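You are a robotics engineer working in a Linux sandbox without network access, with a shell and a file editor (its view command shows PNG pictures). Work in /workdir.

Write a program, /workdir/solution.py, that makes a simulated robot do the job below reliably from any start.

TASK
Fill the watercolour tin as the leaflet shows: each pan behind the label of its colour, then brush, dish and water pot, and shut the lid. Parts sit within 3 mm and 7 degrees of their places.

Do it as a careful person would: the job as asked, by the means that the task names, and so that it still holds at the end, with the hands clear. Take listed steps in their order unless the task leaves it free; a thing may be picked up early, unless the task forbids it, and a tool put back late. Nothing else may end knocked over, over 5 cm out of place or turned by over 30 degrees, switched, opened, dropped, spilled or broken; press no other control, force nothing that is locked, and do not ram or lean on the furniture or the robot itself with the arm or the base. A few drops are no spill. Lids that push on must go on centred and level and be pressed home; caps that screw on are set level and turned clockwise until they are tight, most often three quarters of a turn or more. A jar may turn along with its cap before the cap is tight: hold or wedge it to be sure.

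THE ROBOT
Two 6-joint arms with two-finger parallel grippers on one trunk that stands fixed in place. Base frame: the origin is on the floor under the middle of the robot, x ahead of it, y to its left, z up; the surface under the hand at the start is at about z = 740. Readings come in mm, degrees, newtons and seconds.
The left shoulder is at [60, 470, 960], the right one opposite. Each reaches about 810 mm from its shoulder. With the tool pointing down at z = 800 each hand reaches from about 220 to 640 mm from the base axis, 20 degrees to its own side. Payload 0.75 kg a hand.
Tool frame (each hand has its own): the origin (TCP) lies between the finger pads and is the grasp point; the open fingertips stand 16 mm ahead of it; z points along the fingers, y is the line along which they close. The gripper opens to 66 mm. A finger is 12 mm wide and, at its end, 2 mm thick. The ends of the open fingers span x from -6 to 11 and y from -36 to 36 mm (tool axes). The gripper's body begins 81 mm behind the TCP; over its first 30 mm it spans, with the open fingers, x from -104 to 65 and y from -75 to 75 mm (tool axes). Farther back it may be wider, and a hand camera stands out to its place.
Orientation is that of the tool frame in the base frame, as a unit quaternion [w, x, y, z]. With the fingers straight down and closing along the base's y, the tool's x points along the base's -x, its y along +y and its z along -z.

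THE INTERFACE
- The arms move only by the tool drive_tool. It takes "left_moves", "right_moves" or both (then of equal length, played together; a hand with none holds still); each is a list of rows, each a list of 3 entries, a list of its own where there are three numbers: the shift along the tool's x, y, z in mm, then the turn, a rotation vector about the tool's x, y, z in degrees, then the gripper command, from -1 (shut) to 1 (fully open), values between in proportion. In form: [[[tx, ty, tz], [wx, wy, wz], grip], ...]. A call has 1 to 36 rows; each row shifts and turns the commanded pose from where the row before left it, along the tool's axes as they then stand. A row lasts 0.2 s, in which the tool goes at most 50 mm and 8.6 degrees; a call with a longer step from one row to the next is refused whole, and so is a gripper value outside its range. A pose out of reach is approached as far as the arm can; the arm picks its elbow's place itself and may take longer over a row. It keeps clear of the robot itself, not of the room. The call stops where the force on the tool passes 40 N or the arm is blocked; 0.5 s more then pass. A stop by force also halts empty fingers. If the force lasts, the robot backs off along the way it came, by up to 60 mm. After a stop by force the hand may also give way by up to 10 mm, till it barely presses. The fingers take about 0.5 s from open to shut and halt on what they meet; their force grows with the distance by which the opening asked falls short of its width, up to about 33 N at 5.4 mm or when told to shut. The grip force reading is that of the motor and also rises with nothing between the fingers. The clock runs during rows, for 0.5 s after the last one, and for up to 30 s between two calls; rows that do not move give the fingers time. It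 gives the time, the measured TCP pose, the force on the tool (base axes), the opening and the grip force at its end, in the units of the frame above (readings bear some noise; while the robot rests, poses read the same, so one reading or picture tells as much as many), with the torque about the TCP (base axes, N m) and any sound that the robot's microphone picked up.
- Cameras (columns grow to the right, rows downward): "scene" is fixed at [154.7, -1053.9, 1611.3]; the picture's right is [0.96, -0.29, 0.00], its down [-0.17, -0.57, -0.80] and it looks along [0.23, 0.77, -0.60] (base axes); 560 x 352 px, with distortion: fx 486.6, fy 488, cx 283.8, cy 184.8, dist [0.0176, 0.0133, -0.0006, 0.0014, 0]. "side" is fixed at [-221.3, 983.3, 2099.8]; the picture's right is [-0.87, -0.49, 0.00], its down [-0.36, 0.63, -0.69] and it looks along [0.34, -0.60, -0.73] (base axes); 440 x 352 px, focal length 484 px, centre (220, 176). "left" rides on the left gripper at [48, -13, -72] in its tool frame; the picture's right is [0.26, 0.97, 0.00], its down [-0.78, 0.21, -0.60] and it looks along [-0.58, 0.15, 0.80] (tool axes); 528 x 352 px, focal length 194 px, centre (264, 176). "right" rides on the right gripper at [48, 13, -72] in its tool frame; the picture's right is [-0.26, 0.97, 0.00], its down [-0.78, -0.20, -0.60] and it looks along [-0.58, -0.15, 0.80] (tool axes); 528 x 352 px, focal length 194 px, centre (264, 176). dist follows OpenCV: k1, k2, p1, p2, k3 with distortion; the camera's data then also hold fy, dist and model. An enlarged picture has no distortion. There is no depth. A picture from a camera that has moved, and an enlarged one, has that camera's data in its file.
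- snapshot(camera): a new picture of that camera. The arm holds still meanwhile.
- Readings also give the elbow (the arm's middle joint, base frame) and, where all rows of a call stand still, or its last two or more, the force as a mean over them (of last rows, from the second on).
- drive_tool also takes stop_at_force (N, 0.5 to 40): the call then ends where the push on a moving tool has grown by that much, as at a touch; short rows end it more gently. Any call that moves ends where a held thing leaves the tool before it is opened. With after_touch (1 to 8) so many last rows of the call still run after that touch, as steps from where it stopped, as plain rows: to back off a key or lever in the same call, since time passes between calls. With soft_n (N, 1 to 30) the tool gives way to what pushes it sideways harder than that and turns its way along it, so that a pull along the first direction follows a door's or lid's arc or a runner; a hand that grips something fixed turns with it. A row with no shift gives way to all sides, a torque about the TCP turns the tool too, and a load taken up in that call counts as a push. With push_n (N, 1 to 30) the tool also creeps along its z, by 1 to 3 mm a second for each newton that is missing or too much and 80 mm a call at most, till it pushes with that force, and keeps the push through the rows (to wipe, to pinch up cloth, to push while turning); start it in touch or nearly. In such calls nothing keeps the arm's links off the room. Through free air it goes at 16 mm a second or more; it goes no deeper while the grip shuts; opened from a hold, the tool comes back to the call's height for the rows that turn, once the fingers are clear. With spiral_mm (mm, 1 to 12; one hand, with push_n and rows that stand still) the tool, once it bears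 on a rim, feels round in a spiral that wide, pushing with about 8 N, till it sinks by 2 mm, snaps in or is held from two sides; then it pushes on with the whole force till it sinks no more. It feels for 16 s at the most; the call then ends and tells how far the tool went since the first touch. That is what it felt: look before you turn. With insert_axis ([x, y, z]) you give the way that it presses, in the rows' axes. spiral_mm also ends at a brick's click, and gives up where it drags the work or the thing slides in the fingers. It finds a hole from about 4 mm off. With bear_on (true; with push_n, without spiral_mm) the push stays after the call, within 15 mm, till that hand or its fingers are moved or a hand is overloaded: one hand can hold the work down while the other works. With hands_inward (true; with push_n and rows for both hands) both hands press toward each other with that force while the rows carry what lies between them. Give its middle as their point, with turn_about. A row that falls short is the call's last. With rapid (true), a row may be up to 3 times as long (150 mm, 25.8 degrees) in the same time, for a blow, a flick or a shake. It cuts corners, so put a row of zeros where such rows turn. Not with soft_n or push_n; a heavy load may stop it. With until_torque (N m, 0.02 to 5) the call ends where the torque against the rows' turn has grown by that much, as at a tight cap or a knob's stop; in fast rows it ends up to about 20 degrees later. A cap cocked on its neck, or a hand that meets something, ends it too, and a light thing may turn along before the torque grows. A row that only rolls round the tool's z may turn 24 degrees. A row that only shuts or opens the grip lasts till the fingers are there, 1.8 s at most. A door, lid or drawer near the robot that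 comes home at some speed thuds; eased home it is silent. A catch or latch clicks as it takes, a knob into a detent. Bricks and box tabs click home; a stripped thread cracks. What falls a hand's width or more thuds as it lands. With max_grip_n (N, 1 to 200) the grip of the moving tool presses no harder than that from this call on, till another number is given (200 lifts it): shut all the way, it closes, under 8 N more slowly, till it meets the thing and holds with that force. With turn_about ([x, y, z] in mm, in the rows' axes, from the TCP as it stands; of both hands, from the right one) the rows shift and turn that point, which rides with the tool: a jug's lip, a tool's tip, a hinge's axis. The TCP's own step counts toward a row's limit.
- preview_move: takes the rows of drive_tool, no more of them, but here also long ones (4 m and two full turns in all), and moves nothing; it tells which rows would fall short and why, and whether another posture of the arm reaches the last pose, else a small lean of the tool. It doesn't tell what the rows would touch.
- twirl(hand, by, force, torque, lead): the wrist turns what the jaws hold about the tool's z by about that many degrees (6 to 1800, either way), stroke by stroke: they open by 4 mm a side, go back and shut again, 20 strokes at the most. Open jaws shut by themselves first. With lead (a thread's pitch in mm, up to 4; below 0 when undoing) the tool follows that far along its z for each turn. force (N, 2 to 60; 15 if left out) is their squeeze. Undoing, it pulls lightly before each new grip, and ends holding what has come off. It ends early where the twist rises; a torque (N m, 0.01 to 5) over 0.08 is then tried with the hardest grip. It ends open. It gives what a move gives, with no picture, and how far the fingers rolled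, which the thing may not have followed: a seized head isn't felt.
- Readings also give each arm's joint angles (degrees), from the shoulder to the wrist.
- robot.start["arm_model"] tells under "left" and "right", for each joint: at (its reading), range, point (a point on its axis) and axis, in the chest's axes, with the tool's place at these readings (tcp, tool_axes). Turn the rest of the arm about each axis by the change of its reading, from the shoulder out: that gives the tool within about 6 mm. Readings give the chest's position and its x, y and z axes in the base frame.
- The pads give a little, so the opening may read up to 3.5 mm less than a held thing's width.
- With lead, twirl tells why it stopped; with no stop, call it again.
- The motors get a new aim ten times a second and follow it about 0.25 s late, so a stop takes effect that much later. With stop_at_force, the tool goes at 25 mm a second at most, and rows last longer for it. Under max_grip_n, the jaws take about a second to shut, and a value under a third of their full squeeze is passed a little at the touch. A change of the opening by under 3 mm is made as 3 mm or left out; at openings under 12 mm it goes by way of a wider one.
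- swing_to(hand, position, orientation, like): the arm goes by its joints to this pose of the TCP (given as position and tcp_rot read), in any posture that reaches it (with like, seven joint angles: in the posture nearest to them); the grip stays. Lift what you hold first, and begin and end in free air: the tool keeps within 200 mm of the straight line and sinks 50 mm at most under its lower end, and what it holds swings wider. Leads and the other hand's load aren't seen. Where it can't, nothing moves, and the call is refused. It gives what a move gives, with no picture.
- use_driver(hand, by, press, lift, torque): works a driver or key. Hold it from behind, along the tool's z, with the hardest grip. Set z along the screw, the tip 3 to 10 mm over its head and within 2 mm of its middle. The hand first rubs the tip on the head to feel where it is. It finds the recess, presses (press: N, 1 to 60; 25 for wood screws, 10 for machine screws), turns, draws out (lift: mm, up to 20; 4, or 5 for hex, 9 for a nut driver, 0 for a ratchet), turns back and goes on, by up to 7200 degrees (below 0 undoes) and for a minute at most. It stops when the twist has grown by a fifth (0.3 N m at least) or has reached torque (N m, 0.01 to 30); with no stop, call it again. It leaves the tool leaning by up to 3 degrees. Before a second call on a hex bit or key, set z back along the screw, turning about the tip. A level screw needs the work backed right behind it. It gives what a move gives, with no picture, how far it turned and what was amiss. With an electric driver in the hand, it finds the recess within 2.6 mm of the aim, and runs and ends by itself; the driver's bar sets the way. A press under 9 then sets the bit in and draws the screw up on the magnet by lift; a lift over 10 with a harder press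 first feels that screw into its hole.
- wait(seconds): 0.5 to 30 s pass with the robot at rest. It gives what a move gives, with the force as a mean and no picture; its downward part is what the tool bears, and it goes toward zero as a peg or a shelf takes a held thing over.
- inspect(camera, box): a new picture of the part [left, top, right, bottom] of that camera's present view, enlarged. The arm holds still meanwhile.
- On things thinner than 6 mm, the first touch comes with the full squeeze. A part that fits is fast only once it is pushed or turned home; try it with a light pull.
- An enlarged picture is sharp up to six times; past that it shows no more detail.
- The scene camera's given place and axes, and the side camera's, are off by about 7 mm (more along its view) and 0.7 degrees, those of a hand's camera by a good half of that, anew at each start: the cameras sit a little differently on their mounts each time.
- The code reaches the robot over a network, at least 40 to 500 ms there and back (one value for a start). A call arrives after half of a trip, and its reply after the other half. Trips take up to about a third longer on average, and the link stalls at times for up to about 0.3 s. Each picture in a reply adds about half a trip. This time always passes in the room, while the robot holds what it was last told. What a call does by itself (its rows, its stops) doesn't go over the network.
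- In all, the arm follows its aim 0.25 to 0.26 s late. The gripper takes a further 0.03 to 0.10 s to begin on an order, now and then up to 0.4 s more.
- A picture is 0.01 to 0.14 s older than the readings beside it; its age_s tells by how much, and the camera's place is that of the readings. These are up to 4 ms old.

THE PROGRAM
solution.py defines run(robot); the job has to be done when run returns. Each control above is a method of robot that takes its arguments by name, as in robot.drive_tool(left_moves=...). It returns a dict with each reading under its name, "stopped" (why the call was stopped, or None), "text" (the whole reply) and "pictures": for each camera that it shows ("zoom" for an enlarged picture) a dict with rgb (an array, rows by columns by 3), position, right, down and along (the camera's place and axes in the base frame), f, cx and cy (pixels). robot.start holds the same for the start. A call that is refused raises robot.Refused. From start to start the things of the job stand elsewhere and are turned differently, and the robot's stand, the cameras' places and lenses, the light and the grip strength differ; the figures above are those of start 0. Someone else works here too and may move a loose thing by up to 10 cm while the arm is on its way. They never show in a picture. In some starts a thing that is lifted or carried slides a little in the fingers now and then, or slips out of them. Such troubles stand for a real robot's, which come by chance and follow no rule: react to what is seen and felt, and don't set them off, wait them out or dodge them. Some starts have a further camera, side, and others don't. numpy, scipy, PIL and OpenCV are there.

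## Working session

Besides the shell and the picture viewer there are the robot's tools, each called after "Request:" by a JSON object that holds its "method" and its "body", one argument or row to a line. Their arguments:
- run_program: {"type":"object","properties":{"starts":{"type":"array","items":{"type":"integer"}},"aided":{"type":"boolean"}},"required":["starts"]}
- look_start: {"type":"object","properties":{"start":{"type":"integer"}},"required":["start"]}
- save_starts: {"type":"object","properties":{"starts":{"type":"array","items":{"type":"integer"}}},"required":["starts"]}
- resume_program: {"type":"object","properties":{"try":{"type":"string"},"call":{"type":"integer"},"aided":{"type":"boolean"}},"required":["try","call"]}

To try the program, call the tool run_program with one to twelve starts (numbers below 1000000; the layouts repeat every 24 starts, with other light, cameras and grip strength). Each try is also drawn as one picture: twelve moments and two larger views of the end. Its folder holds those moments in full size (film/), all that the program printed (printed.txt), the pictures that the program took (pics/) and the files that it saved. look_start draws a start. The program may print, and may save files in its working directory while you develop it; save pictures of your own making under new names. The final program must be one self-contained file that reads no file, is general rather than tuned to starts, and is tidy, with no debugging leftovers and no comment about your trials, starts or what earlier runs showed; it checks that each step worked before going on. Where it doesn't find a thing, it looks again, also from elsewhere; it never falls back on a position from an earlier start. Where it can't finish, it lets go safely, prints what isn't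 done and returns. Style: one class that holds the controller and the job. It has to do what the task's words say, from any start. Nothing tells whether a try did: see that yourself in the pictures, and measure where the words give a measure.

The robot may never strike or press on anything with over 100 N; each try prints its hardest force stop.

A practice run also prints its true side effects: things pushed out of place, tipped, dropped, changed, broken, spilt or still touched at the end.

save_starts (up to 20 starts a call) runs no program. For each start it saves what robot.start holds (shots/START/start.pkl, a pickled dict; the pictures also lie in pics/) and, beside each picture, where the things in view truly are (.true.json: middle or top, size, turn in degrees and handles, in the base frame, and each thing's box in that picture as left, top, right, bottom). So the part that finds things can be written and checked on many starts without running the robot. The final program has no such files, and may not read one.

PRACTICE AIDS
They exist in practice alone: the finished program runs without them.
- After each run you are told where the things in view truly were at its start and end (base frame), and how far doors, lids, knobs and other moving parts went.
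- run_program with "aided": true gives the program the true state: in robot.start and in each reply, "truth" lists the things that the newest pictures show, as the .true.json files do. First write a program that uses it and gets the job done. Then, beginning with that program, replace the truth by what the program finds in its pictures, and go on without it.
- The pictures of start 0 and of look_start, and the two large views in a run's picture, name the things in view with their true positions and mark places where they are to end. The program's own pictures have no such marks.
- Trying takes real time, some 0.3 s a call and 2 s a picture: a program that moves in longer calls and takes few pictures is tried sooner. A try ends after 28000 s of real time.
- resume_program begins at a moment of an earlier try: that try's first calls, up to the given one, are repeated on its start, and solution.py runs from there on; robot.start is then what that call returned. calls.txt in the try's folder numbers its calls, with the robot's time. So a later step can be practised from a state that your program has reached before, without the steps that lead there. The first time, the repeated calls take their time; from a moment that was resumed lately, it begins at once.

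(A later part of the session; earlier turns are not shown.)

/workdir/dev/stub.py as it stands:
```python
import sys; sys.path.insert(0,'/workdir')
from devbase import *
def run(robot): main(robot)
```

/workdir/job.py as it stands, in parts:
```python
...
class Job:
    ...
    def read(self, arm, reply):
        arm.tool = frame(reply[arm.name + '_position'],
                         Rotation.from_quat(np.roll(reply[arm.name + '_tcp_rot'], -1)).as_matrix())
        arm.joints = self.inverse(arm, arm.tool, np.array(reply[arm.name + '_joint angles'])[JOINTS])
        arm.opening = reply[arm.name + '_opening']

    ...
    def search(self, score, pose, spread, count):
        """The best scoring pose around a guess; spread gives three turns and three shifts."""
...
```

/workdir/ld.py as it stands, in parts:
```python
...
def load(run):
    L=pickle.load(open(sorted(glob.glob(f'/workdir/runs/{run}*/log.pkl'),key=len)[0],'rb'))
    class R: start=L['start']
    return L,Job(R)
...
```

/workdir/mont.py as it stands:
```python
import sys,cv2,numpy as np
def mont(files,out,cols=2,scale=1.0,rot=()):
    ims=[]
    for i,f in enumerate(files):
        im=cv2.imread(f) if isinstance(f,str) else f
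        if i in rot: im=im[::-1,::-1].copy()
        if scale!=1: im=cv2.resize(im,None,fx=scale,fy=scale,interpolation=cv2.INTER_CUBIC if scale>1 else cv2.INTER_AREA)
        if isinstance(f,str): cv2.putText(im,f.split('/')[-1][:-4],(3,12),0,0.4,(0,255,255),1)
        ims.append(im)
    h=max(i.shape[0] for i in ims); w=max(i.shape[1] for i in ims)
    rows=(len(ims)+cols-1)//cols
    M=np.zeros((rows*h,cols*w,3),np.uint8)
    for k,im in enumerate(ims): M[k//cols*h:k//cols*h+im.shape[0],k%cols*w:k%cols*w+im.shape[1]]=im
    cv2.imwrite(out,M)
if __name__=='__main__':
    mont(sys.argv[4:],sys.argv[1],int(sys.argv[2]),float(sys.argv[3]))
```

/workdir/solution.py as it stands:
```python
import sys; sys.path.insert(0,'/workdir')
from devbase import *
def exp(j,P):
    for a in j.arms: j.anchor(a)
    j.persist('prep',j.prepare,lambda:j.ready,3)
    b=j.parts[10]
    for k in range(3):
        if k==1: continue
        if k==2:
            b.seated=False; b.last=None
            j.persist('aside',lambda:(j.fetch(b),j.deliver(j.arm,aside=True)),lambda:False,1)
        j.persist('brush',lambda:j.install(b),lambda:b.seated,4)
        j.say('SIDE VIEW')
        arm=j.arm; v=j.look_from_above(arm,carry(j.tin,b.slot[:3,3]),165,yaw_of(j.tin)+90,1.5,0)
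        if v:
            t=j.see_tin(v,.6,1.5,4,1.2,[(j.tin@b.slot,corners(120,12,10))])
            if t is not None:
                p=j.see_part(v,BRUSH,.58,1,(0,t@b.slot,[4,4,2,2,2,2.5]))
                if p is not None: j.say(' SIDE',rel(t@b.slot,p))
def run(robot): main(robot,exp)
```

```bash
cd /workdir && for s in 4 6 5 16; do echo == $s; grep -E "HOME|TROUBLE|lower|LETGO|INSTALL|SIDE|plan" runs/037_start$s/trace.txt | cut -c1-260; done
```

```text
== 4
[40 v17 93s] INSTALL brush
[40 v17 93s]  plan 0 5.6 ('right', 0, 0) True 0.0s
[48 v19 115s]   lower -0.2 last 0 (-0.3 -0.1 -0.2|-2)
[62 v24 135s]   lower 5.7 last 5.0 (0.3 0.7 -1.1|3) (-1.1 -0.7 -2.3|2) (0.3 -0.6 0.7|2)
[65 v24 140s]   LETGO calls 3 rose 34.4 at [0.  0.1 5.6] tilt 1
[66 v25 140s]  HOME brush [ 0.3 -0.1  0.1] [-0.  -0.4 -0.1] TRUE [484.0, -98.0, 753.0] tilt 90 off [ 0.8 -0.7] dyaw 1.0 tin [435.0, -159.0] -88.0
[66 v25 140s] SIDE VIEW
[68 v26 145s]  SIDE [ 0.2 -0.1 -0.1] [-0.  -1.3 -0.2]
[68 v26 145s]  plan 0 27.2 ('right', 0, 0) True 0.1s
[77 v28 160s]   lower 1.5 last 0 (0.9 0.3 1.7|6) (1.0 0.3 3.2|10) (1.7 0.4 4.7|10)
[88 v31 177s]   LETGO calls 3 rose 35.9 at [ -61.5 -171.6   -9. ] tilt 0
[89 v32 177s] INSTALL brush
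[89 v32 177s]  plan 0 4.5 ('right', 0, 0) True 0.0s
[96 v34 189s]   lower 0.3 last 0 (0.7 0.8 0.3|-3)
[114 v39 211s]   lower 2.1 last 3.0 (1.1 -0.7 0.1|2) (0.2 -0.5 -1.0|2) (-0.4 -1.3 -0.8|3) (0.9 0.6 0.3|3) (1.0 2.1 1.5|-2) (0.6 1.7 2.5|3) (0.3 0.7 1.6|4)
[117 v39 216s]   LETGO calls 3 rose 35.3 at [-0.6  0.5  2.2] tilt 4
[118 v40 216s]  HOME brush [-0.9  0.4 -0. ] [ 0.  -0.5 -0.1] TRUE [486.0, -96.0, 753.0] tilt 90 off [-1.1  0.4] dyaw 0.0 tin [436.0, -159.0] -88.0
[118 v40 216s] SIDE VIEW
[120 v41 220s]  SIDE [-0.5  0.5 -0.3] [ 0.  -0.3 -0.2]
== 6
[40 v17 87s] INSTALL brush
[40 v17 87s]  plan 0 200 None False 0.3s
[40 v17 87s]  plan 16 36.0 ('right', 0, 0) False 0.3s
[47 v19 107s]   lower 0.7 last 0 
[58 v22 124s]   LETGO calls 3 rose 35.5 at [  89.6 -170.1   -5.6] tilt 1
[59 v23 124s] INSTALL brush
[59 v23 124s]  plan 0 28.3 ('left', 8, 180) True 0.2s
[67 v25 143s]   lower -0.9 last 0 (0.3 -0.2 -1.8|2)
[81 v30 158s]   lower 4.9 last 4.3 (0.8 0.1 0.9|2) (0.7 -0.3 2.0|4) (-1.3 0.2 -0.4|2)
[84 v30 162s]   LETGO calls 3 rose 33.5 at [ 0.3 -3.4  4.6] tilt 21
[85 v31 162s]  HOME brush [0.4 0.2 0.1] [ 0.  -0.2  0.2] TRUE [551.0, 44.0, 753.0] tilt 90 off [0.5 0.6] dyaw 0.0 tin [485.0, 0.0] -105.0
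[85 v31 162s] SIDE VIEW
[87 v32 166s]  SIDE [ 0.2  0.3 -0. ] [0.  0.2 0.2]
[87 v32 166s]  plan 0 74.7 ('left', 21, 177) True 0.0s
[87 v32 166s]  plan 16 74.7 ('left', 21, 177) True 0.0s
[96 v34 182s]   lower 6.1 last 0 (-0.1 -1.5 0.1|-3) (-0.3 -0.8 2.4|6) (0.7 -1.6 5.0|8)
[96 v34 182s] TROUBLE the fingers did not get down beside it 23.8
[98 v34 185s] INSTALL brush
[100 v35 187s]  HOME brush [0.2 0.2 0.2] [ 0.  -0.1  0. ] TRUE [551.0, 44.0, 753.0] tilt 90 off [0.5 0.6] dyaw 0.0 tin [485.0, 0.0] -105.0
[100 v35 187s] SIDE VIEW
[102 v36 190s]  SIDE [ 0.2  0.3 -0.1] [0.  0.1 0.1]
== 5
[40 v17 97s] INSTALL brush
[40 v17 97s]  plan 0 200 None False 0.2s
[40 v17 97s]  plan 19 38.1 ('right', 0, 0) False 0.1s
[48 v19 122s]   lower -2.8 last 0 (-0.3 0.2 -0.2|-0)
[59 v22 141s]   LETGO calls 3 rose 33.9 at [  57.5 -183.6   -5.2] tilt 2
[60 v23 141s] INSTALL brush
[60 v23 141s]  plan 0 26.6 ('left', 15, 180) True 0.2s
[67 v25 160s]   lower -0.1 last 0 
[82 v30 179s]   lower 3.1 last 3.5 (0.1 0.5 0.4|2) (1.4 -0.2 -0.3|1) (0.1 -0.2 0.9|3) (-1.1 1.0 -1.7|3)
[85 v30 184s]   LETGO calls 3 rose 32.2 at [-1.5 -2.   3.7] tilt 17
[86 v31 184s]  HOME brush [0.  0.2 0.2] [ 0.   0.2 -0.4] TRUE [542.0, 54.0, 753.0] tilt 90 off [ 0.4 -0.4] dyaw -1.0 tin [496.0, -10.0] -85.0
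[86 v31 184s] SIDE VIEW
[88 v32 189s]  SIDE [-0.1  0.3  0.2] [ 0.   0.4 -0.4]
[88 v32 189s]  plan 0 56.5 ('left', 18, 177) True 0.0s
[88 v32 189s]  plan 17 56.5 ('left', 18, 177) True 0.1s
[96 v34 205s]   lower 3.6 last 0 (1.1 -0.9 2.5|3) (1.3 -1.0 4.8|9)
[96 v34 205s] TROUBLE the fingers did not get down beside it 23.9
[98 v34 208s] INSTALL brush
[100 v35 210s]  HOME brush [-0.2  0.1 -0. ] [ 0.   0.3 -0.3] TRUE [542.0, 55.0, 753.0] tilt 90 off [-0.6 -0.3] dyaw -1.0 tin [496.0, -10.0] -85.0
[100 v35 210s] SIDE VIEW
[102 v36 215s]  SIDE [-0.2  0.3  0.2] [ 0.   0.5 -0.3]
== 16
[40 v17 100s] INSTALL brush
[40 v17 100s]  plan 0 200 None False 0.1s
[40 v17 100s]  plan 8 37.1 ('right', 0, 0) False 0.1s
[48 v19 124s]   lower 0.7 last 0 (0.1 0.2 0.7|3)
[59 v22 144s]   LETGO calls 3 rose 33.9 at [  30.7 -168.4   -6.4] tilt 0
[60 v23 144s] INSTALL brush
[60 v23 144s]  plan 0 17.5 ('left', 8, 180) True 0.2s
[67 v25 164s]   lower -0.2 last 0 
[81 v30 184s]   lower 6.3 last 6.2 (0.3 0.1 -1.0|3) (1.0 -0.5 0.2|2) (-0.7 -0.2 0.2|6)
[84 v30 190s]   LETGO calls 3 rose 35.0 at [-0.4 -2.1  6.2] tilt 13
[85 v31 190s]  HOME brush [ 0.3 -0.5  0.7] [-0.   0.5  0.1] TRUE [521.0, 78.0, 753.0] tilt 90 off [-0.  -0.2] dyaw 0.0 tin [488.0, 6.0] -74.0
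[85 v31 190s] SIDE VIEW
[87 v32 195s]  SIDE [ 0.3 -0.4  0.2] [-0.   0.9  0.2]
[87 v32 195s]  plan 0 34.1 ('left', 15, 180) True 0.1s
[98 v34 215s]   lower 0.7 last 0 (-0.7 -0.1 -1.3|2) (-0.1 0.0 0.9|3) (1.3 -1.0 1.9|4) (1.9 -1.2 2.8|9) (2.3 -1.1 3.5|9)
[109 v37 234s]   LETGO calls 3 rose 36.2 at [  32.9 -169.1   -5.7] tilt 16
[110 v38 234s] INSTALL brush
[110 v38 234s]  plan 0 17.5 ('left', 8, 180) True 0.1s
[116 v40 246s]   lower 0.7 last 0 
[137 v45 275s]   lower 3.2 last 2.3 (0.9 -1.2 2.7|-1) (0.3 0.4 -0.5|3) (0.8 -0.4 0.7|2) (1.0 -0.4 1.0|2) (-0.5 -0.6 0.0|3) (-0.7 -0.4 0.6|4) (1.5 -2.0 1.6|5) (1.6 -1.9 2.5|8) (1.4 -1.7 3.3|8) (1.4 -1.7 4.2|9)
[140 v45 280s]   LETGO calls 3 rose 31.5 at [ 2.1 -0.3  3.1] tilt 12
[141 v46 280s]  HOME brush [1.6 0.4 0.9] [0.  0.7 0.2] TRUE [524.0, 77.0, 753.0] tilt 90 off [1.5 1.4] dyaw 0.0 tin [489.0, 6.0] -74.0
[141 v46 280s] SIDE VIEW
[143 v47 285s]  SIDE [1.1 0.3 1. ] [0.  0.1 0.1]
```

View /workdir/runs/037_start5/film.png

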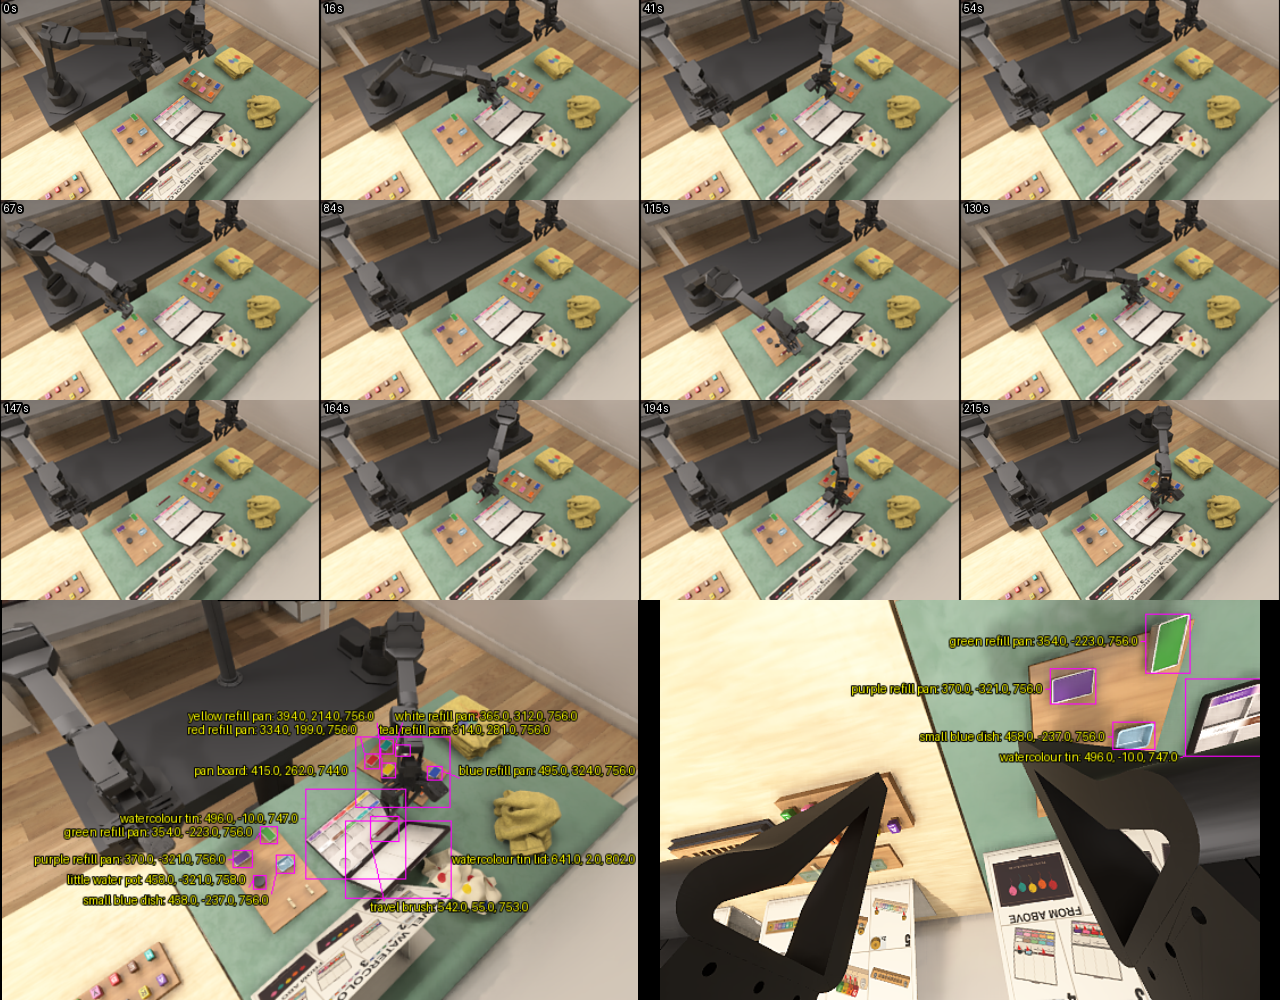

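```bash
cd /workdir && cat show.py ld.py && python3 -c "
from ld import *
import cv2,numpy as np
ims=[]
for s in (4,6,5,16):
    L,j=load(f'037_start{s}')
    ims.append(cv2.resize(L['views'][-1].rgb,(660,440)))
im=np.vstack([np.hstack(ims[:2]),np.hstack(ims[2:])])
cv2.imwrite('pics/m.png',im[...,::-1])
"
```

```text
from ld import *
def show(L,j,idx,cols=3,out='pics/m.png',scale=1):
    ims=[]
    for i in idx:
        v=L['views'][i]; im=v.rgb[...,::-1].copy()
        for k,(p,e) in enumerate(getattr(v,'fits',[])):
            if len(e): draw(j,v,p,e,im=im,col=[(0,255,255),(0,0,255),(255,0,255),(255,255,0)][k%4])
        cv2.putText(im,f'{i} {v.tag}',(4,14),0,.5,(0,255,255)); ims.append(im)
    mont(ims,out,cols,scale)
if __name__=='__main__':
    L,j=load(sys.argv[1]); idx=[int(a) for a in sys.argv[2:]]; show(L,j,idx,3 if len(idx)!=4 else 2)
from job import *
import pickle,sys,glob
from mont import mont
np.set_printoptions(precision=2,suppress=True,linewidth=200)
def load(run):
    L=pickle.load(open(sorted(glob.glob(f'/workdir/runs/{run}*/log.pkl'),key=len)[0],'rb'))
    class R: start=L['start']
    return L,Job(R)
def draw(j,v,T,E,k=1,col=(0,255,255),im=None):
    if im is None: im=cv2.resize(v.rgb[...,::-1],None,fx=k,fy=k,interpolation=cv2.INTER_CUBIC)
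    for u in j.project(v,T,E[:,:3])*k:
        if np.abs(u).max()<5000: cv2.circle(im,(int(u[0]),int(u[1])),0 if k==1 else 1,col,-1)
    return im
```

View /workdir/pics/m.png

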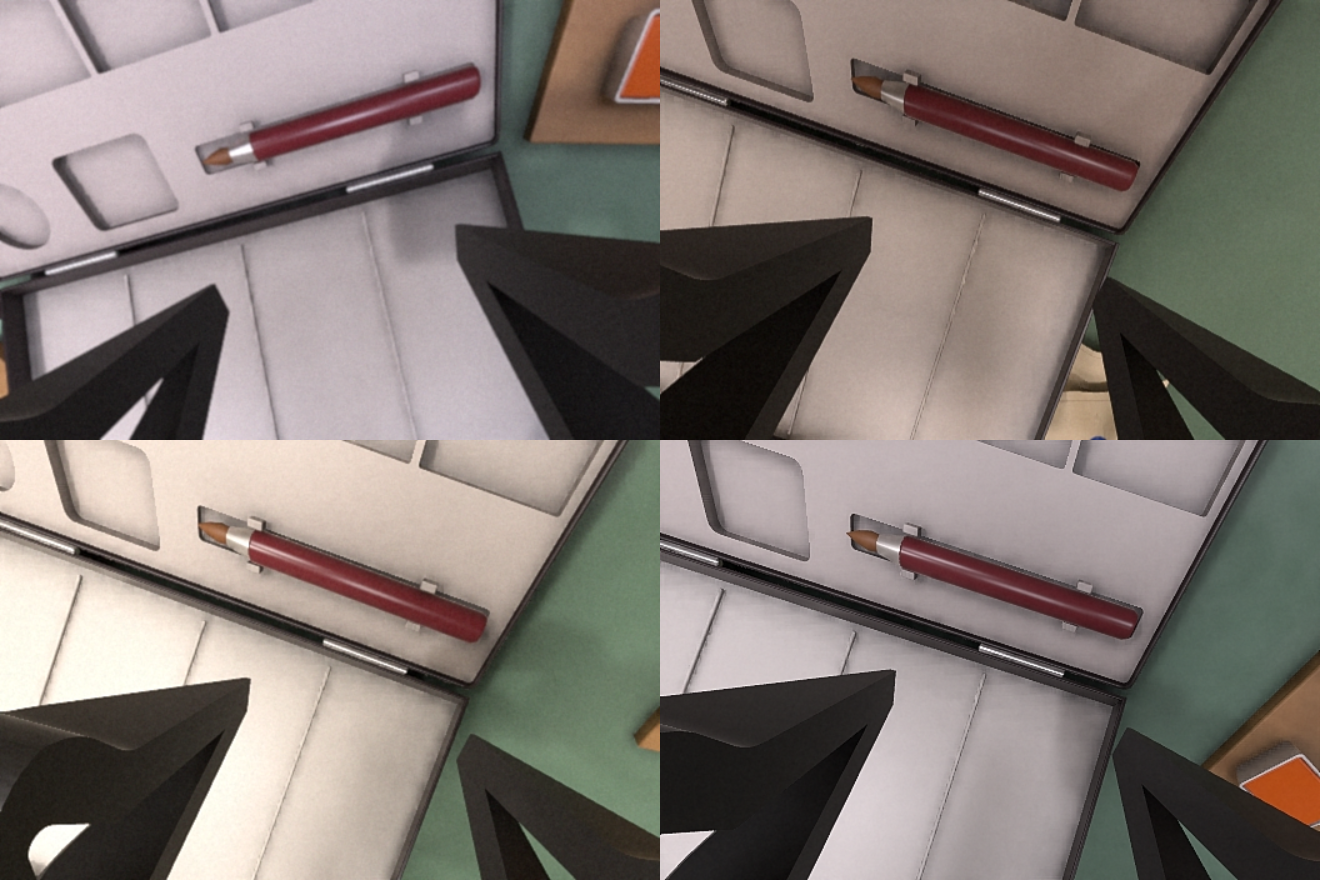

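```bash
cd /workdir && cp solution.py dev/brush_exp.py && cp job.py dev/job_v5.py && cp dev/stub.py solution.py
```

```text
(no output)
```

Request:
{"method": "run_program", "body": {
  "starts": [48,49,50,51,55,58,59,60],
  "aided": true
}}

```text
start 48: the program ran to its end; ended at 1054 s after 622 calls; force stops 0; side effects: none; picture: runs/038_start48/film.png
truly, at the start (base frame, mm): watercolour tin middle [475.0, 2.0, 747.0], turned -72.0 degrees; teal refill pan middle [318.0, 314.0, 756.0], turned -94.0 degrees; red refill pan middle [312.0, 230.0, 756.0], turned -94.0 degrees; white refill pan middle [379.0, 310.0, 756.0], turned -94.0 degrees; yellow refill pan middle [374.0, 226.0, 756.0], turned -94.0 degrees; brown refill pan middle [441.0, 306.0, 756.0], turned -94.0 degrees; pink refill pan middle [436.0, 222.0, 756.0], turned -94.0 degrees; blue refill pan middle [521.0, 308.0, 756.0], turned -160.0 degrees; orange refill pan middle [498.0, 218.0, 756.0], turned -94.0 degrees; green refill pan middle [334.0, -222.0, 756.0], turned -96.0 degrees; purple refill pan middle [320.0, -294.0, 756.0], turned -7.0 degrees; travel brush middle [515.0, -279.0, 760.0], turned -5.0 degrees; small blue dish middle [421.0, -231.0, 756.0], turned -96.0 degrees; little water pot middle [413.0, -299.0, 758.0], turned 73.0 degrees; brush board middle [422.0, -274.0, 749.0], turned -96.0 degrees; pan board middle [408.0, 266.0, 744.0], turned -94.0 degrees
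truly, at the end (base frame, mm): watercolour tin middle [505.0, 30.0, 747.0], turned -65.0 degrees; teal refill pan middle [482.0, 75.0, 751.0], turned 116.0 degrees; red refill pan middle [463.0, 10.0, 751.0], turned -65.0 degrees; white refill pan middle [547.0, -62.0, 751.0], turned -65.0 degrees; yellow refill pan middle [419.0, 101.0, 751.0], turned -65.0 degrees; brown refill pan middle [525.0, -17.0, 751.0], turned -65.0 degrees; pink refill pan middle [485.0, -36.0, 751.0], turned -65.0 degrees; blue refill pan middle [460.0, 121.0, 751.0], turned 116.0 degrees; orange refill pan middle [441.0, 56.0, 751.0], turned -65.0 degrees; green refill pan middle [504.0, 29.0, 751.0], turned -65.0 degrees; purple refill pan middle [506.0, -82.0, 751.0], turned 115.0 degrees; travel brush middle [526.0, 107.0, 753.0], turned 25.0 degrees; small blue dish middle [570.0, 14.0, 751.0], turned -65.0 degrees; little water pot middle [595.0, -37.0, 753.0], turned 70.0 degrees; folded yellow t-shirt middle [431.0, 561.0, 792.0], turned -90.0 degrees; folded yellow t-shirt middle [437.0, 555.0, 771.0], turned -89.0 degrees
truly, parts that move: watercolour tin lid turns from 0 (shut) to 135 (open) degrees: 135 at the start, -0 to 135 on the way, -0 at the end
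Done.
real 801s cpu 89s

start 49: the program ran to its end; ended at 893 s after 547 calls; force stops 0; side effects: none; picture: runs/038_start49/film.png
truly, at the start (base frame, mm): watercolour tin middle [413.0, -17.0, 747.0], turned -86.0 degrees; teal refill pan middle [290.0, 318.0, 756.0], turned -88.0 degrees; red refill pan middle [282.0, 216.0, 756.0], turned -62.0 degrees; white refill pan middle [352.0, 320.0, 756.0], turned -88.0 degrees; yellow refill pan middle [355.0, 236.0, 756.0], turned -88.0 degrees; brown refill pan middle [414.0, 322.0, 756.0], turned -88.0 degrees; pink refill pan middle [417.0, 238.0, 756.0], turned -88.0 degrees; blue refill pan middle [476.0, 324.0, 756.0], turned -88.0 degrees; orange refill pan middle [479.0, 240.0, 756.0], turned -88.0 degrees; green refill pan middle [305.0, -217.0, 756.0], turned -92.0 degrees; purple refill pan middle [304.0, -314.0, 756.0], turned 69.0 degrees; travel brush middle [490.0, -260.0, 760.0], turned -1.0 degrees; small blue dish middle [393.0, -220.0, 756.0], turned -92.0 degrees; little water pot middle [397.0, -318.0, 758.0], turned 117.0 degrees; pan board middle [385.0, 279.0, 744.0], turned -88.0 degrees; watercolour tin lid middle [559.0, -6.0, 802.0], turned to 135.0 degrees (shut 0.0, open 135.0)
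truly, at the end (base frame, mm): watercolour tin middle [414.0, -17.0, 747.0], turned -85.0 degrees; teal refill pan middle [409.0, 34.0, 751.0], turned -85.0 degrees; red refill pan middle [368.0, -20.0, 751.0], turned -85.0 degrees; white refill pan middle [421.0, -117.0, 751.0], turned -85.0 degrees; yellow refill pan middle [360.0, 81.0, 751.0], turned -85.0 degrees; brown refill pan middle [418.0, -67.0, 751.0], turned -85.0 degrees; pink refill pan middle [373.0, -72.0, 751.0], turned -85.0 degrees; blue refill pan middle [405.0, 85.0, 751.0], turned -85.0 degrees; orange refill pan middle [364.0, 30.0, 751.0], turned -85.0 degrees; green refill pan middle [413.0, -16.0, 751.0], turned 95.0 degrees; purple refill pan middle [377.0, -121.0, 751.0], turned 95.0 degrees; travel brush middle [462.0, 46.0, 753.0], turned 5.0 degrees; small blue dish middle [469.0, -54.0, 751.0], turned -85.0 degrees; little water pot middle [474.0, -111.0, 753.0], turned 92.0 degrees; folded yellow t-shirt middle [381.0, 561.0, 792.0], turned -90.0 degrees; folded yellow t-shirt middle [387.0, 555.0, 771.0], turned -89.0 degrees
truly, parts that move: watercolour tin lid turns from 0 (shut) to 135 (open) degrees: 135 at the start, -0 to 135 on the way, -0 at the end
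Done.
real 718s cpu 80s

start 50: the program ran to its end; ended at 746 s after 536 calls; force stops 0; side effects: none; picture: runs/038_start50/film.png
truly, at the start (base frame, mm): watercolour tin middle [435.0, 37.0, 747.0], turned -86.0 degrees; teal refill pan middle [351.0, 364.0, 756.0], turned -89.0 degrees; red refill pan middle [352.0, 280.0, 756.0], turned -89.0 degrees; white refill pan middle [413.0, 365.0, 756.0], turned -89.0 degrees; yellow refill pan middle [414.0, 281.0, 756.0], turned -89.0 degrees; brown refill pan middle [475.0, 366.0, 756.0], turned -89.0 degrees; pink refill pan middle [476.0, 282.0, 756.0], turned -89.0 degrees; blue refill pan middle [537.0, 367.0, 756.0], turned -89.0 degrees; orange refill pan middle [538.0, 283.0, 756.0], turned -89.0 degrees; green refill pan middle [308.0, -180.0, 756.0], turned 43.0 degrees; purple refill pan middle [328.0, -274.0, 756.0], turned -70.0 degrees; travel brush middle [497.0, -202.0, 760.0], turned 11.0 degrees; small blue dish middle [409.0, -167.0, 756.0], turned -86.0 degrees; little water pot middle [409.0, -265.0, 758.0], turned -80.0 degrees; brush board middle [407.0, -223.0, 749.0], turned -80.0 degrees; pan board middle [444.0, 323.0, 744.0], turned -89.0 degrees
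truly, at the end (base frame, mm): watercolour tin middle [437.0, 36.0, 747.0], turned -86.0 degrees; teal refill pan middle [432.0, 86.0, 751.0], turned -86.0 degrees; red refill pan middle [391.0, 32.0, 751.0], turned -85.0 degrees; white refill pan middle [443.0, -65.0, 751.0], turned -86.0 degrees; yellow refill pan middle [384.0, 133.0, 751.0], turned -86.0 degrees; brown refill pan middle [439.0, -15.0, 751.0], turned -86.0 degrees; pink refill pan middle [395.0, -19.0, 751.0], turned -86.0 degrees; blue refill pan middle [429.0, 136.0, 751.0], turned -86.0 degrees; orange refill pan middle [387.0, 83.0, 751.0], turned -85.0 degrees; green refill pan middle [436.0, 36.0, 751.0], turned 94.0 degrees; purple refill pan middle [398.0, -69.0, 751.0], turned -86.0 degrees; travel brush middle [485.0, 100.0, 753.0], turned 4.0 degrees; small blue dish middle [492.0, -2.0, 751.0], turned -86.0 degrees; little water pot middle [496.0, -59.0, 753.0], turned -105.0 degrees; folded yellow t-shirt middle [431.0, 611.0, 792.0], turned -90.0 degrees; folded yellow t-shirt middle [437.0, 605.0, 771.0], turned -89.0 degrees
truly, parts that move: watercolour tin lid turns from 0 (shut) to 135 (open) degrees: 135 at the start, -0 to 135 on the way, -0 at the end
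Done.
real 710s cpu 77s

start 51: the program ran to its end; ended at 766 s after 521 calls; force stops 0; side effects: none; picture: runs/038_start51/film.png
truly, at the start (base frame, mm): watercolour tin middle [425.0, -3.0, 747.0], turned -100.0 degrees; teal refill pan middle [393.0, 298.0, 756.0], turned -87.0 degrees; red refill pan middle [398.0, 214.0, 756.0], turned -87.0 degrees; white refill pan middle [446.0, 299.0, 756.0], turned 98.0 degrees; yellow refill pan middle [460.0, 218.0, 756.0], turned -87.0 degrees; brown refill pan middle [517.0, 305.0, 756.0], turned -87.0 degrees; pink refill pan middle [522.0, 221.0, 756.0], turned -87.0 degrees; blue refill pan middle [579.0, 309.0, 756.0], turned -87.0 degrees; orange refill pan middle [580.0, 242.0, 756.0], turned 10.0 degrees; green refill pan middle [373.0, -216.0, 756.0], turned -93.0 degrees; purple refill pan middle [369.0, -300.0, 756.0], turned -93.0 degrees; travel brush middle [557.0, -262.0, 760.0], turned -2.0 degrees; small blue dish middle [471.0, -208.0, 756.0], turned 155.0 degrees; little water pot middle [457.0, -304.0, 758.0], turned -93.0 degrees; pan board middle [488.0, 261.0, 744.0], turned -87.0 degrees; watercolour tin lid middle [569.0, -30.0, 802.0], turned to 135.0 degrees (shut 0.0, open 135.0)
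truly, at the end (base frame, mm): watercolour tin middle [428.0, -1.0, 747.0], turned -100.0 degrees; teal refill pan middle [436.0, 49.0, 751.0], turned -100.0 degrees; red refill pan middle [382.0, 8.0, 751.0], turned -100.0 degrees; white refill pan middle [409.0, -100.0, 751.0], turned 80.0 degrees; yellow refill pan middle [401.0, 107.0, 751.0], turned -100.0 degrees; brown refill pan middle [418.0, -50.0, 751.0], turned -100.0 degrees; pink refill pan middle [373.0, -42.0, 751.0], turned -100.0 degrees; blue refill pan middle [445.0, 99.0, 751.0], turned -100.0 degrees; orange refill pan middle [392.0, 58.0, 751.0], turned 80.0 degrees; green refill pan middle [427.0, -1.0, 751.0], turned -100.0 degrees; purple refill pan middle [365.0, -92.0, 751.0], turned -100.0 degrees; travel brush middle [490.0, 49.0, 753.0], turned -10.0 degrees; small blue dish middle [472.0, -51.0, 751.0], turned 79.0 degrees; little water pot middle [462.0, -107.0, 753.0], turned -133.0 degrees; folded yellow t-shirt middle [431.0, 561.0, 792.0], turned -90.0 degrees; folded yellow t-shirt middle [437.0, 555.0, 771.0], turned -89.0 degrees
truly, parts that move: watercolour tin lid turns from 0 (shut) to 135 (open) degrees: 135 at the start, -0 to 135 on the way, -0 at the end
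purple: it is not where it was
Done.
real 676s cpu 80s

start 55: the program ran to its end; ended at 888 s after 574 calls; force stops 0; side effects: none; picture: runs/038_start55/film.png
truly, at the start (base frame, mm): watercolour tin middle [480.0, -5.0, 747.0], turned -95.0 degrees; teal refill pan middle [432.0, 316.0, 756.0], turned -97.0 degrees; red refill pan middle [422.0, 233.0, 756.0], turned -97.0 degrees; white refill pan middle [493.0, 309.0, 756.0], turned -97.0 degrees; yellow refill pan middle [484.0, 226.0, 756.0], turned -97.0 degrees; brown refill pan middle [555.0, 302.0, 756.0], turned -97.0 degrees; pink refill pan middle [545.0, 218.0, 756.0], turned -97.0 degrees; blue refill pan middle [621.0, 277.0, 756.0], turned -59.0 degrees; orange refill pan middle [607.0, 211.0, 756.0], turned -97.0 degrees; green refill pan middle [457.0, -209.0, 756.0], turned 41.0 degrees; purple refill pan middle [451.0, -322.0, 756.0], turned 175.0 degrees; travel brush middle [627.0, -272.0, 760.0], turned -3.0 degrees; small blue dish middle [532.0, -228.0, 756.0], turned -94.0 degrees; little water pot middle [526.0, -312.0, 758.0], turned -94.0 degrees; brush board middle [534.0, -271.0, 749.0], turned -94.0 degrees; watercolour tin lid middle [626.0, -17.0, 802.0], turned to 135.0 degrees (shut 0.0, open 135.0)
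truly, at the end (base frame, mm): watercolour tin middle [482.0, -4.0, 747.0], turned -94.0 degrees; teal refill pan middle [485.0, 47.0, 751.0], turned -94.0 degrees; red refill pan middle [437.0, -1.0, 751.0], turned -94.0 degrees; white refill pan middle [473.0, -105.0, 751.0], turned -94.0 degrees; yellow refill pan middle [444.0, 101.0, 751.0], turned -94.0 degrees; brown refill pan middle [477.0, -55.0, 751.0], turned -94.0 degrees; pink refill pan middle [433.0, -51.0, 751.0], turned -94.0 degrees; blue refill pan middle [489.0, 98.0, 751.0], turned -94.0 degrees; orange refill pan middle [440.0, 50.0, 751.0], turned -94.0 degrees; green refill pan middle [482.0, -3.0, 751.0], turned 86.0 degrees; purple refill pan middle [429.0, -101.0, 751.0], turned -94.0 degrees; travel brush middle [539.0, 52.0, 753.0], turned -4.0 degrees; small blue dish middle [531.0, -49.0, 751.0], turned -94.0 degrees; little water pot middle [527.0, -106.0, 753.0], turned -128.0 degrees; folded yellow t-shirt middle [481.0, 561.0, 792.0], turned -90.0 degrees; folded yellow t-shirt middle [487.0, 555.0, 771.0], turned -89.0 degrees
truly, parts that move: watercolour tin lid turns from 0 (shut) to 135 (open) degrees: 135 at the start, -0 to 135 on the way, -0 at the end
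Done.
real 748s cpu 82s

start 58: the program ran to its end; ended at 924 s after 640 calls; force stops 0; side effects: none; picture: runs/038_start58/film.png
truly, at the start (base frame, mm): watercolour tin middle [507.0, -8.0, 747.0], turned -86.0 degrees; teal refill pan middle [383.0, 297.0, 756.0], turned -89.0 degrees; red refill pan middle [384.0, 213.0, 756.0], turned -89.0 degrees; white refill pan middle [445.0, 298.0, 756.0], turned -89.0 degrees; yellow refill pan middle [436.0, 214.0, 756.0], turned -58.0 degrees; brown refill pan middle [507.0, 299.0, 756.0], turned -89.0 degrees; pink refill pan middle [508.0, 215.0, 756.0], turned -89.0 degrees; blue refill pan middle [569.0, 300.0, 756.0], turned -89.0 degrees; orange refill pan middle [570.0, 216.0, 756.0], turned -89.0 degrees; green refill pan middle [375.0, -213.0, 756.0], turned -93.0 degrees; purple refill pan middle [370.0, -297.0, 756.0], turned -93.0 degrees; travel brush middle [559.0, -261.0, 760.0], turned -2.0 degrees; small blue dish middle [456.0, -201.0, 756.0], turned -135.0 degrees; little water pot middle [458.0, -303.0, 758.0], turned -93.0 degrees; pan board middle [476.0, 257.0, 744.0], turned -89.0 degrees; brush board middle [466.0, -261.0, 749.0], turned -93.0 degrees
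truly, at the end (base frame, mm): watercolour tin middle [508.0, -7.0, 747.0], turned -86.0 degrees; teal refill pan middle [504.0, 44.0, 751.0], turned -86.0 degrees; red refill pan middle [463.0, -10.0, 751.0], turned -86.0 degrees; white refill pan middle [514.0, -108.0, 751.0], turned 94.0 degrees; yellow refill pan middle [456.0, 91.0, 751.0], turned -86.0 degrees; brown refill pan middle [511.0, -57.0, 751.0], turned -86.0 degrees; pink refill pan middle [466.0, -60.0, 751.0], turned -86.0 degrees; blue refill pan middle [501.0, 94.0, 751.0], turned -86.0 degrees; orange refill pan middle [458.0, 40.0, 751.0], turned -86.0 degrees; green refill pan middle [507.0, -6.0, 751.0], turned -86.0 degrees; purple refill pan middle [469.0, -111.0, 751.0], turned -86.0 degrees; travel brush middle [556.0, 53.0, 753.0], turned 4.0 degrees; small blue dish middle [563.0, -45.0, 751.0], turned -86.0 degrees; little water pot middle [567.0, -102.0, 753.0], turned -90.0 degrees; folded yellow t-shirt middle [481.0, 561.0, 792.0], turned -90.0 degrees; folded yellow t-shirt middle [487.0, 555.0, 771.0], turned -89.0 degrees
truly, parts that move: watercolour tin lid turns from 0 (shut) to 135 (open) degrees: 135 at the start, -0 to 135 on the way, -0 at the end
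Done.
real 758s cpu 91s

start 59: the program ran to its end; ended at 735 s after 524 calls; force stops 0; side effects: none; picture: runs/038_start59/film.png
truly, at the start (base frame, mm): watercolour tin middle [412.0, -51.0, 747.0], turned -83.0 degrees; teal refill pan middle [355.0, 267.0, 756.0], turned 52.0 degrees; red refill pan middle [363.0, 198.0, 756.0], turned -95.0 degrees; white refill pan middle [433.0, 276.0, 756.0], turned -95.0 degrees; yellow refill pan middle [425.0, 192.0, 756.0], turned -95.0 degrees; brown refill pan middle [494.0, 270.0, 756.0], turned -95.0 degrees; pink refill pan middle [476.0, 174.0, 756.0], turned 84.0 degrees; blue refill pan middle [556.0, 264.0, 756.0], turned -95.0 degrees; orange refill pan middle [566.0, 168.0, 756.0], turned -63.0 degrees; green refill pan middle [334.0, -280.0, 756.0], turned -85.0 degrees; purple refill pan middle [342.0, -363.0, 756.0], turned -85.0 degrees; travel brush middle [523.0, -299.0, 760.0], turned 6.0 degrees; small blue dish middle [422.0, -272.0, 756.0], turned -85.0 degrees; little water pot middle [442.0, -366.0, 758.0], turned -108.0 degrees; pan board middle [459.0, 231.0, 744.0], turned -95.0 degrees; watercolour tin lid middle [557.0, -33.0, 802.0], turned to 135.0 degrees (shut 0.0, open 135.0)
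truly, at the end (base frame, mm): watercolour tin middle [413.0, -53.0, 747.0], turned -82.0 degrees; teal refill pan middle [405.0, -3.0, 751.0], turned -82.0 degrees; red refill pan middle [367.0, -58.0, 751.0], turned -82.0 degrees; white refill pan middle [425.0, -153.0, 751.0], turned -82.0 degrees; yellow refill pan middle [354.0, 42.0, 751.0], turned -82.0 degrees; brown refill pan middle [418.0, -103.0, 751.0], turned -83.0 degrees; pink refill pan middle [373.0, -109.0, 751.0], turned 98.0 degrees; blue refill pan middle [398.0, 48.0, 751.0], turned -82.0 degrees; orange refill pan middle [361.0, -9.0, 751.0], turned -82.0 degrees; green refill pan middle [411.0, -53.0, 751.0], turned -83.0 degrees; purple refill pan middle [380.0, -159.0, 751.0], turned -83.0 degrees; travel brush middle [456.0, 13.0, 753.0], turned 8.0 degrees; small blue dish middle [470.0, -87.0, 751.0], turned -82.0 degrees; little water pot middle [478.0, -144.0, 753.0], turned -131.0 degrees; folded yellow t-shirt middle [431.0, 511.0, 792.0], turned -90.0 degrees; folded yellow t-shirt middle [437.0, 505.0, 771.0], turned -89.0 degrees
truly, parts that move: watercolour tin lid turns from 0 (shut) to 135 (open) degrees: 135 at the start, -0 to 135 on the way, -0 at the end
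Done.
real 660s cpu 76s

start 60: the program ran to its end; ended at 845 s after 556 calls; force stops 0; side effects: none; picture: runs/038_start60/film.png
truly, at the start (base frame, mm): watercolour tin middle [460.0, 55.0, 747.0], turned -114.0 degrees; teal refill pan middle [395.0, 365.0, 756.0], turned -93.0 degrees; red refill pan middle [395.0, 288.0, 756.0], turned 33.0 degrees; white refill pan middle [457.0, 361.0, 756.0], turned -93.0 degrees; yellow refill pan middle [452.0, 277.0, 756.0], turned -93.0 degrees; brown refill pan middle [519.0, 358.0, 756.0], turned -93.0 degrees; pink refill pan middle [514.0, 274.0, 756.0], turned -93.0 degrees; blue refill pan middle [574.0, 336.0, 756.0], turned 122.0 degrees; orange refill pan middle [576.0, 270.0, 756.0], turned -93.0 degrees; green refill pan middle [454.0, -146.0, 756.0], turned -46.0 degrees; purple refill pan middle [424.0, -248.0, 756.0], turned -101.0 degrees; travel brush middle [616.0, -238.0, 760.0], turned -10.0 degrees; small blue dish middle [527.0, -183.0, 756.0], turned -101.0 degrees; little water pot middle [522.0, -250.0, 758.0], turned 64.0 degrees; pan board middle [486.0, 317.0, 744.0], turned -93.0 degrees; watercolour tin lid middle [594.0, -4.0, 802.0], turned to 135.0 degrees (shut 0.0, open 135.0)
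truly, at the end (base frame, mm): watercolour tin middle [491.0, 8.0, 747.0], turned -124.0 degrees; teal refill pan middle [519.0, 51.0, 751.0], turned -125.0 degrees; red refill pan middle [452.0, 35.0, 751.0], turned -124.0 degrees; white refill pan middle [432.0, -74.0, 751.0], turned -124.0 degrees; yellow refill pan middle [511.0, 119.0, 751.0], turned 55.0 degrees; brown refill pan middle [461.0, -33.0, 751.0], turned -124.0 degrees; pink refill pan middle [424.0, -8.0, 751.0], turned -124.0 degrees; blue refill pan middle [548.0, 93.0, 751.0], turned -124.0 degrees; orange refill pan middle [481.0, 76.0, 751.0], turned -125.0 degrees; green refill pan middle [490.0, 9.0, 751.0], turned 56.0 degrees; purple refill pan middle [395.0, -49.0, 751.0], turned -125.0 degrees; travel brush middle [568.0, 29.0, 753.0], turned -34.0 degrees; small blue dish middle [510.0, -56.0, 751.0], turned -125.0 degrees; little water pot middle [478.0, -102.0, 753.0], turned 0.0 degrees; folded yellow t-shirt middle [481.0, 611.0, 792.0], turned -90.0 degrees; folded yellow t-shirt middle [487.0, 605.0, 771.0], turned -89.0 degrees
truly, parts that move: watercolour tin lid turns from 0 (shut) to 135 (open) degrees: 135 at the start, -0 to 135 on the way, -0 at the end
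Done.
real 721s cpu 86s
```

```bash
cd /workdir && cat > summ.py <<'E'
import sys,glob,re,numpy as np
for d in sorted(glob.glob(f'runs/{sys.argv[1]}_start*'),key=lambda s:int(s.split('start')[1])):
    T=open(d+'/trace.txt').read().split('\n')
    rv=[i for i,l in enumerate(T) if 'REVIEW' in l]
    offs={}
    for l in T[rv[-1] if rv else 0:]:
        m=re.search(r'HOME (\w+) .*off \[(.*?)\] dyaw (\S+)',l)
        if m: offs[m[1]]=(np.hypot(*map(float,m[2].split())),float(m[3]))
    print(d,'max off',max(((round(v[0],1),k) for k,v in offs.items()),default=None),'brush',offs.get('brush'),'installs',sum('INSTALL' in l for l in T),'lowers',sum(' lower ' in l and 'last' in l for l in T),'tinfail',sum('FAIL' in l for l in T))
    for l in T:
        if re.search('TROUBLE|NOT HOME',l): print('   ',l[:200])
E
python3 summ.py 038; grep -h -E "LETGO" runs/038_*/trace.txt | awk '{print $6,$8}' | sort | uniq -c | sort -k3 -n | head -5
```

```text
runs/038_start48 max off (np.float64(1.7), 'yellow') brush (np.float64(0.5), 0.0) installs 20 lowers 33 tinfail 2
    [577 v179 955s]  NOT HOME orange [3.5 0.  2.4] [-0.  -2.1  0.5] TRUE [420.0, 36.0, 751.0] tilt 0 off [1.1 0.5] dyaw 0.0 tin [480.0, 4.0] -71.0
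    [581 v182 958s]  NOT HOME blue [ 4.7 -0.1  0.5] [-0.1 -0.6 -0. ] TRUE [446.0, 100.0, 751.0] tilt 0 off [-0.   0.9] dyaw 0.0 tin [480.0, 4.0] -71.0
runs/038_start49 max off (np.float64(2.4), 'brush') brush (np.float64(2.4331050121192876), 0.0) installs 17 lowers 30 tinfail 0
runs/038_start50 max off (np.float64(1.5), 'yellow') brush (np.float64(0.7071067811865476), 0.0) installs 17 lowers 30 tinfail 0
    [512 v160 690s]  NOT HOME yellow [ 4.7  0.5 -0.2] [0.1 0.4 0. ] TRUE [384.0, 133.0, 751.0] tilt 0 off [1.3 0.7] dyaw 0.0 tin [437.0, 36.0] -86.0
runs/038_start51 max off (np.float64(1.5), 'yellow') brush (np.float64(0.9848857801796105), 0.0) installs 17 lowers 29 tinfail 0
    [347 v102 508s] TROUBLE it is not where it was 39.8
runs/038_start55 max off (np.float64(2.0), 'green') brush (np.float64(1.236931687685298), 0.0) installs 19 lowers 32 tinfail 0
runs/038_start58 max off (np.float64(4.6), 'brush') brush (np.float64(4.604345773288535), 0.0) installs 22 lowers 35 tinfail 0
    [597 v188 835s]  NOT HOME brush [ 3.1  1.1 -1.1] [ 0.  -0.3  0. ] TRUE [556.0, 52.0, 753.0] tilt 90 off [4.6 0.2] dyaw 0.0 tin [508.0, -7.0] -86.0
runs/038_start59 max off (np.float64(1.5), 'purple') brush (np.float64(0.7), 0.0) installs 16 lowers 29 tinfail 0
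    [486 v145 659s]  NOT HOME pink [ 3.  -0.3 -0.5] [0.4 0.9 0. ] TRUE [373.0, -110.0, 751.0] tilt 0 off [-0.  -0.7] dyaw 0.0 tin [413.0, -53.0] -82.0
runs/038_start60 max off (np.float64(1.8), 'brown') brush (np.float64(0.223606797749979), 1.0) installs 17 lowers 30 tinfail 1
    [504 v152 739s]  NOT HOME pink [ 3.5  0.4 -1.2] [-1.   1.8 -0.2] TRUE [399.0, 26.0, 751.0] tilt 0 off [-0.1  1.5] dyaw 0.0 tin [461.0, 54.0] -114.0
    [512 v158 750s]  NOT HOME orange [ 3.9  0.9 -1.6] [0.2 1.7 0.1] TRUE [439.0, 119.0, 751.0] tilt 0 off [0.5 0.3] dyaw 0.0 tin [461.0, 54.0] -114.0
      1 3 29.3
      1 3 30.6
      1 3 31.0
      1 3 31.3
      2 3 31.6
```

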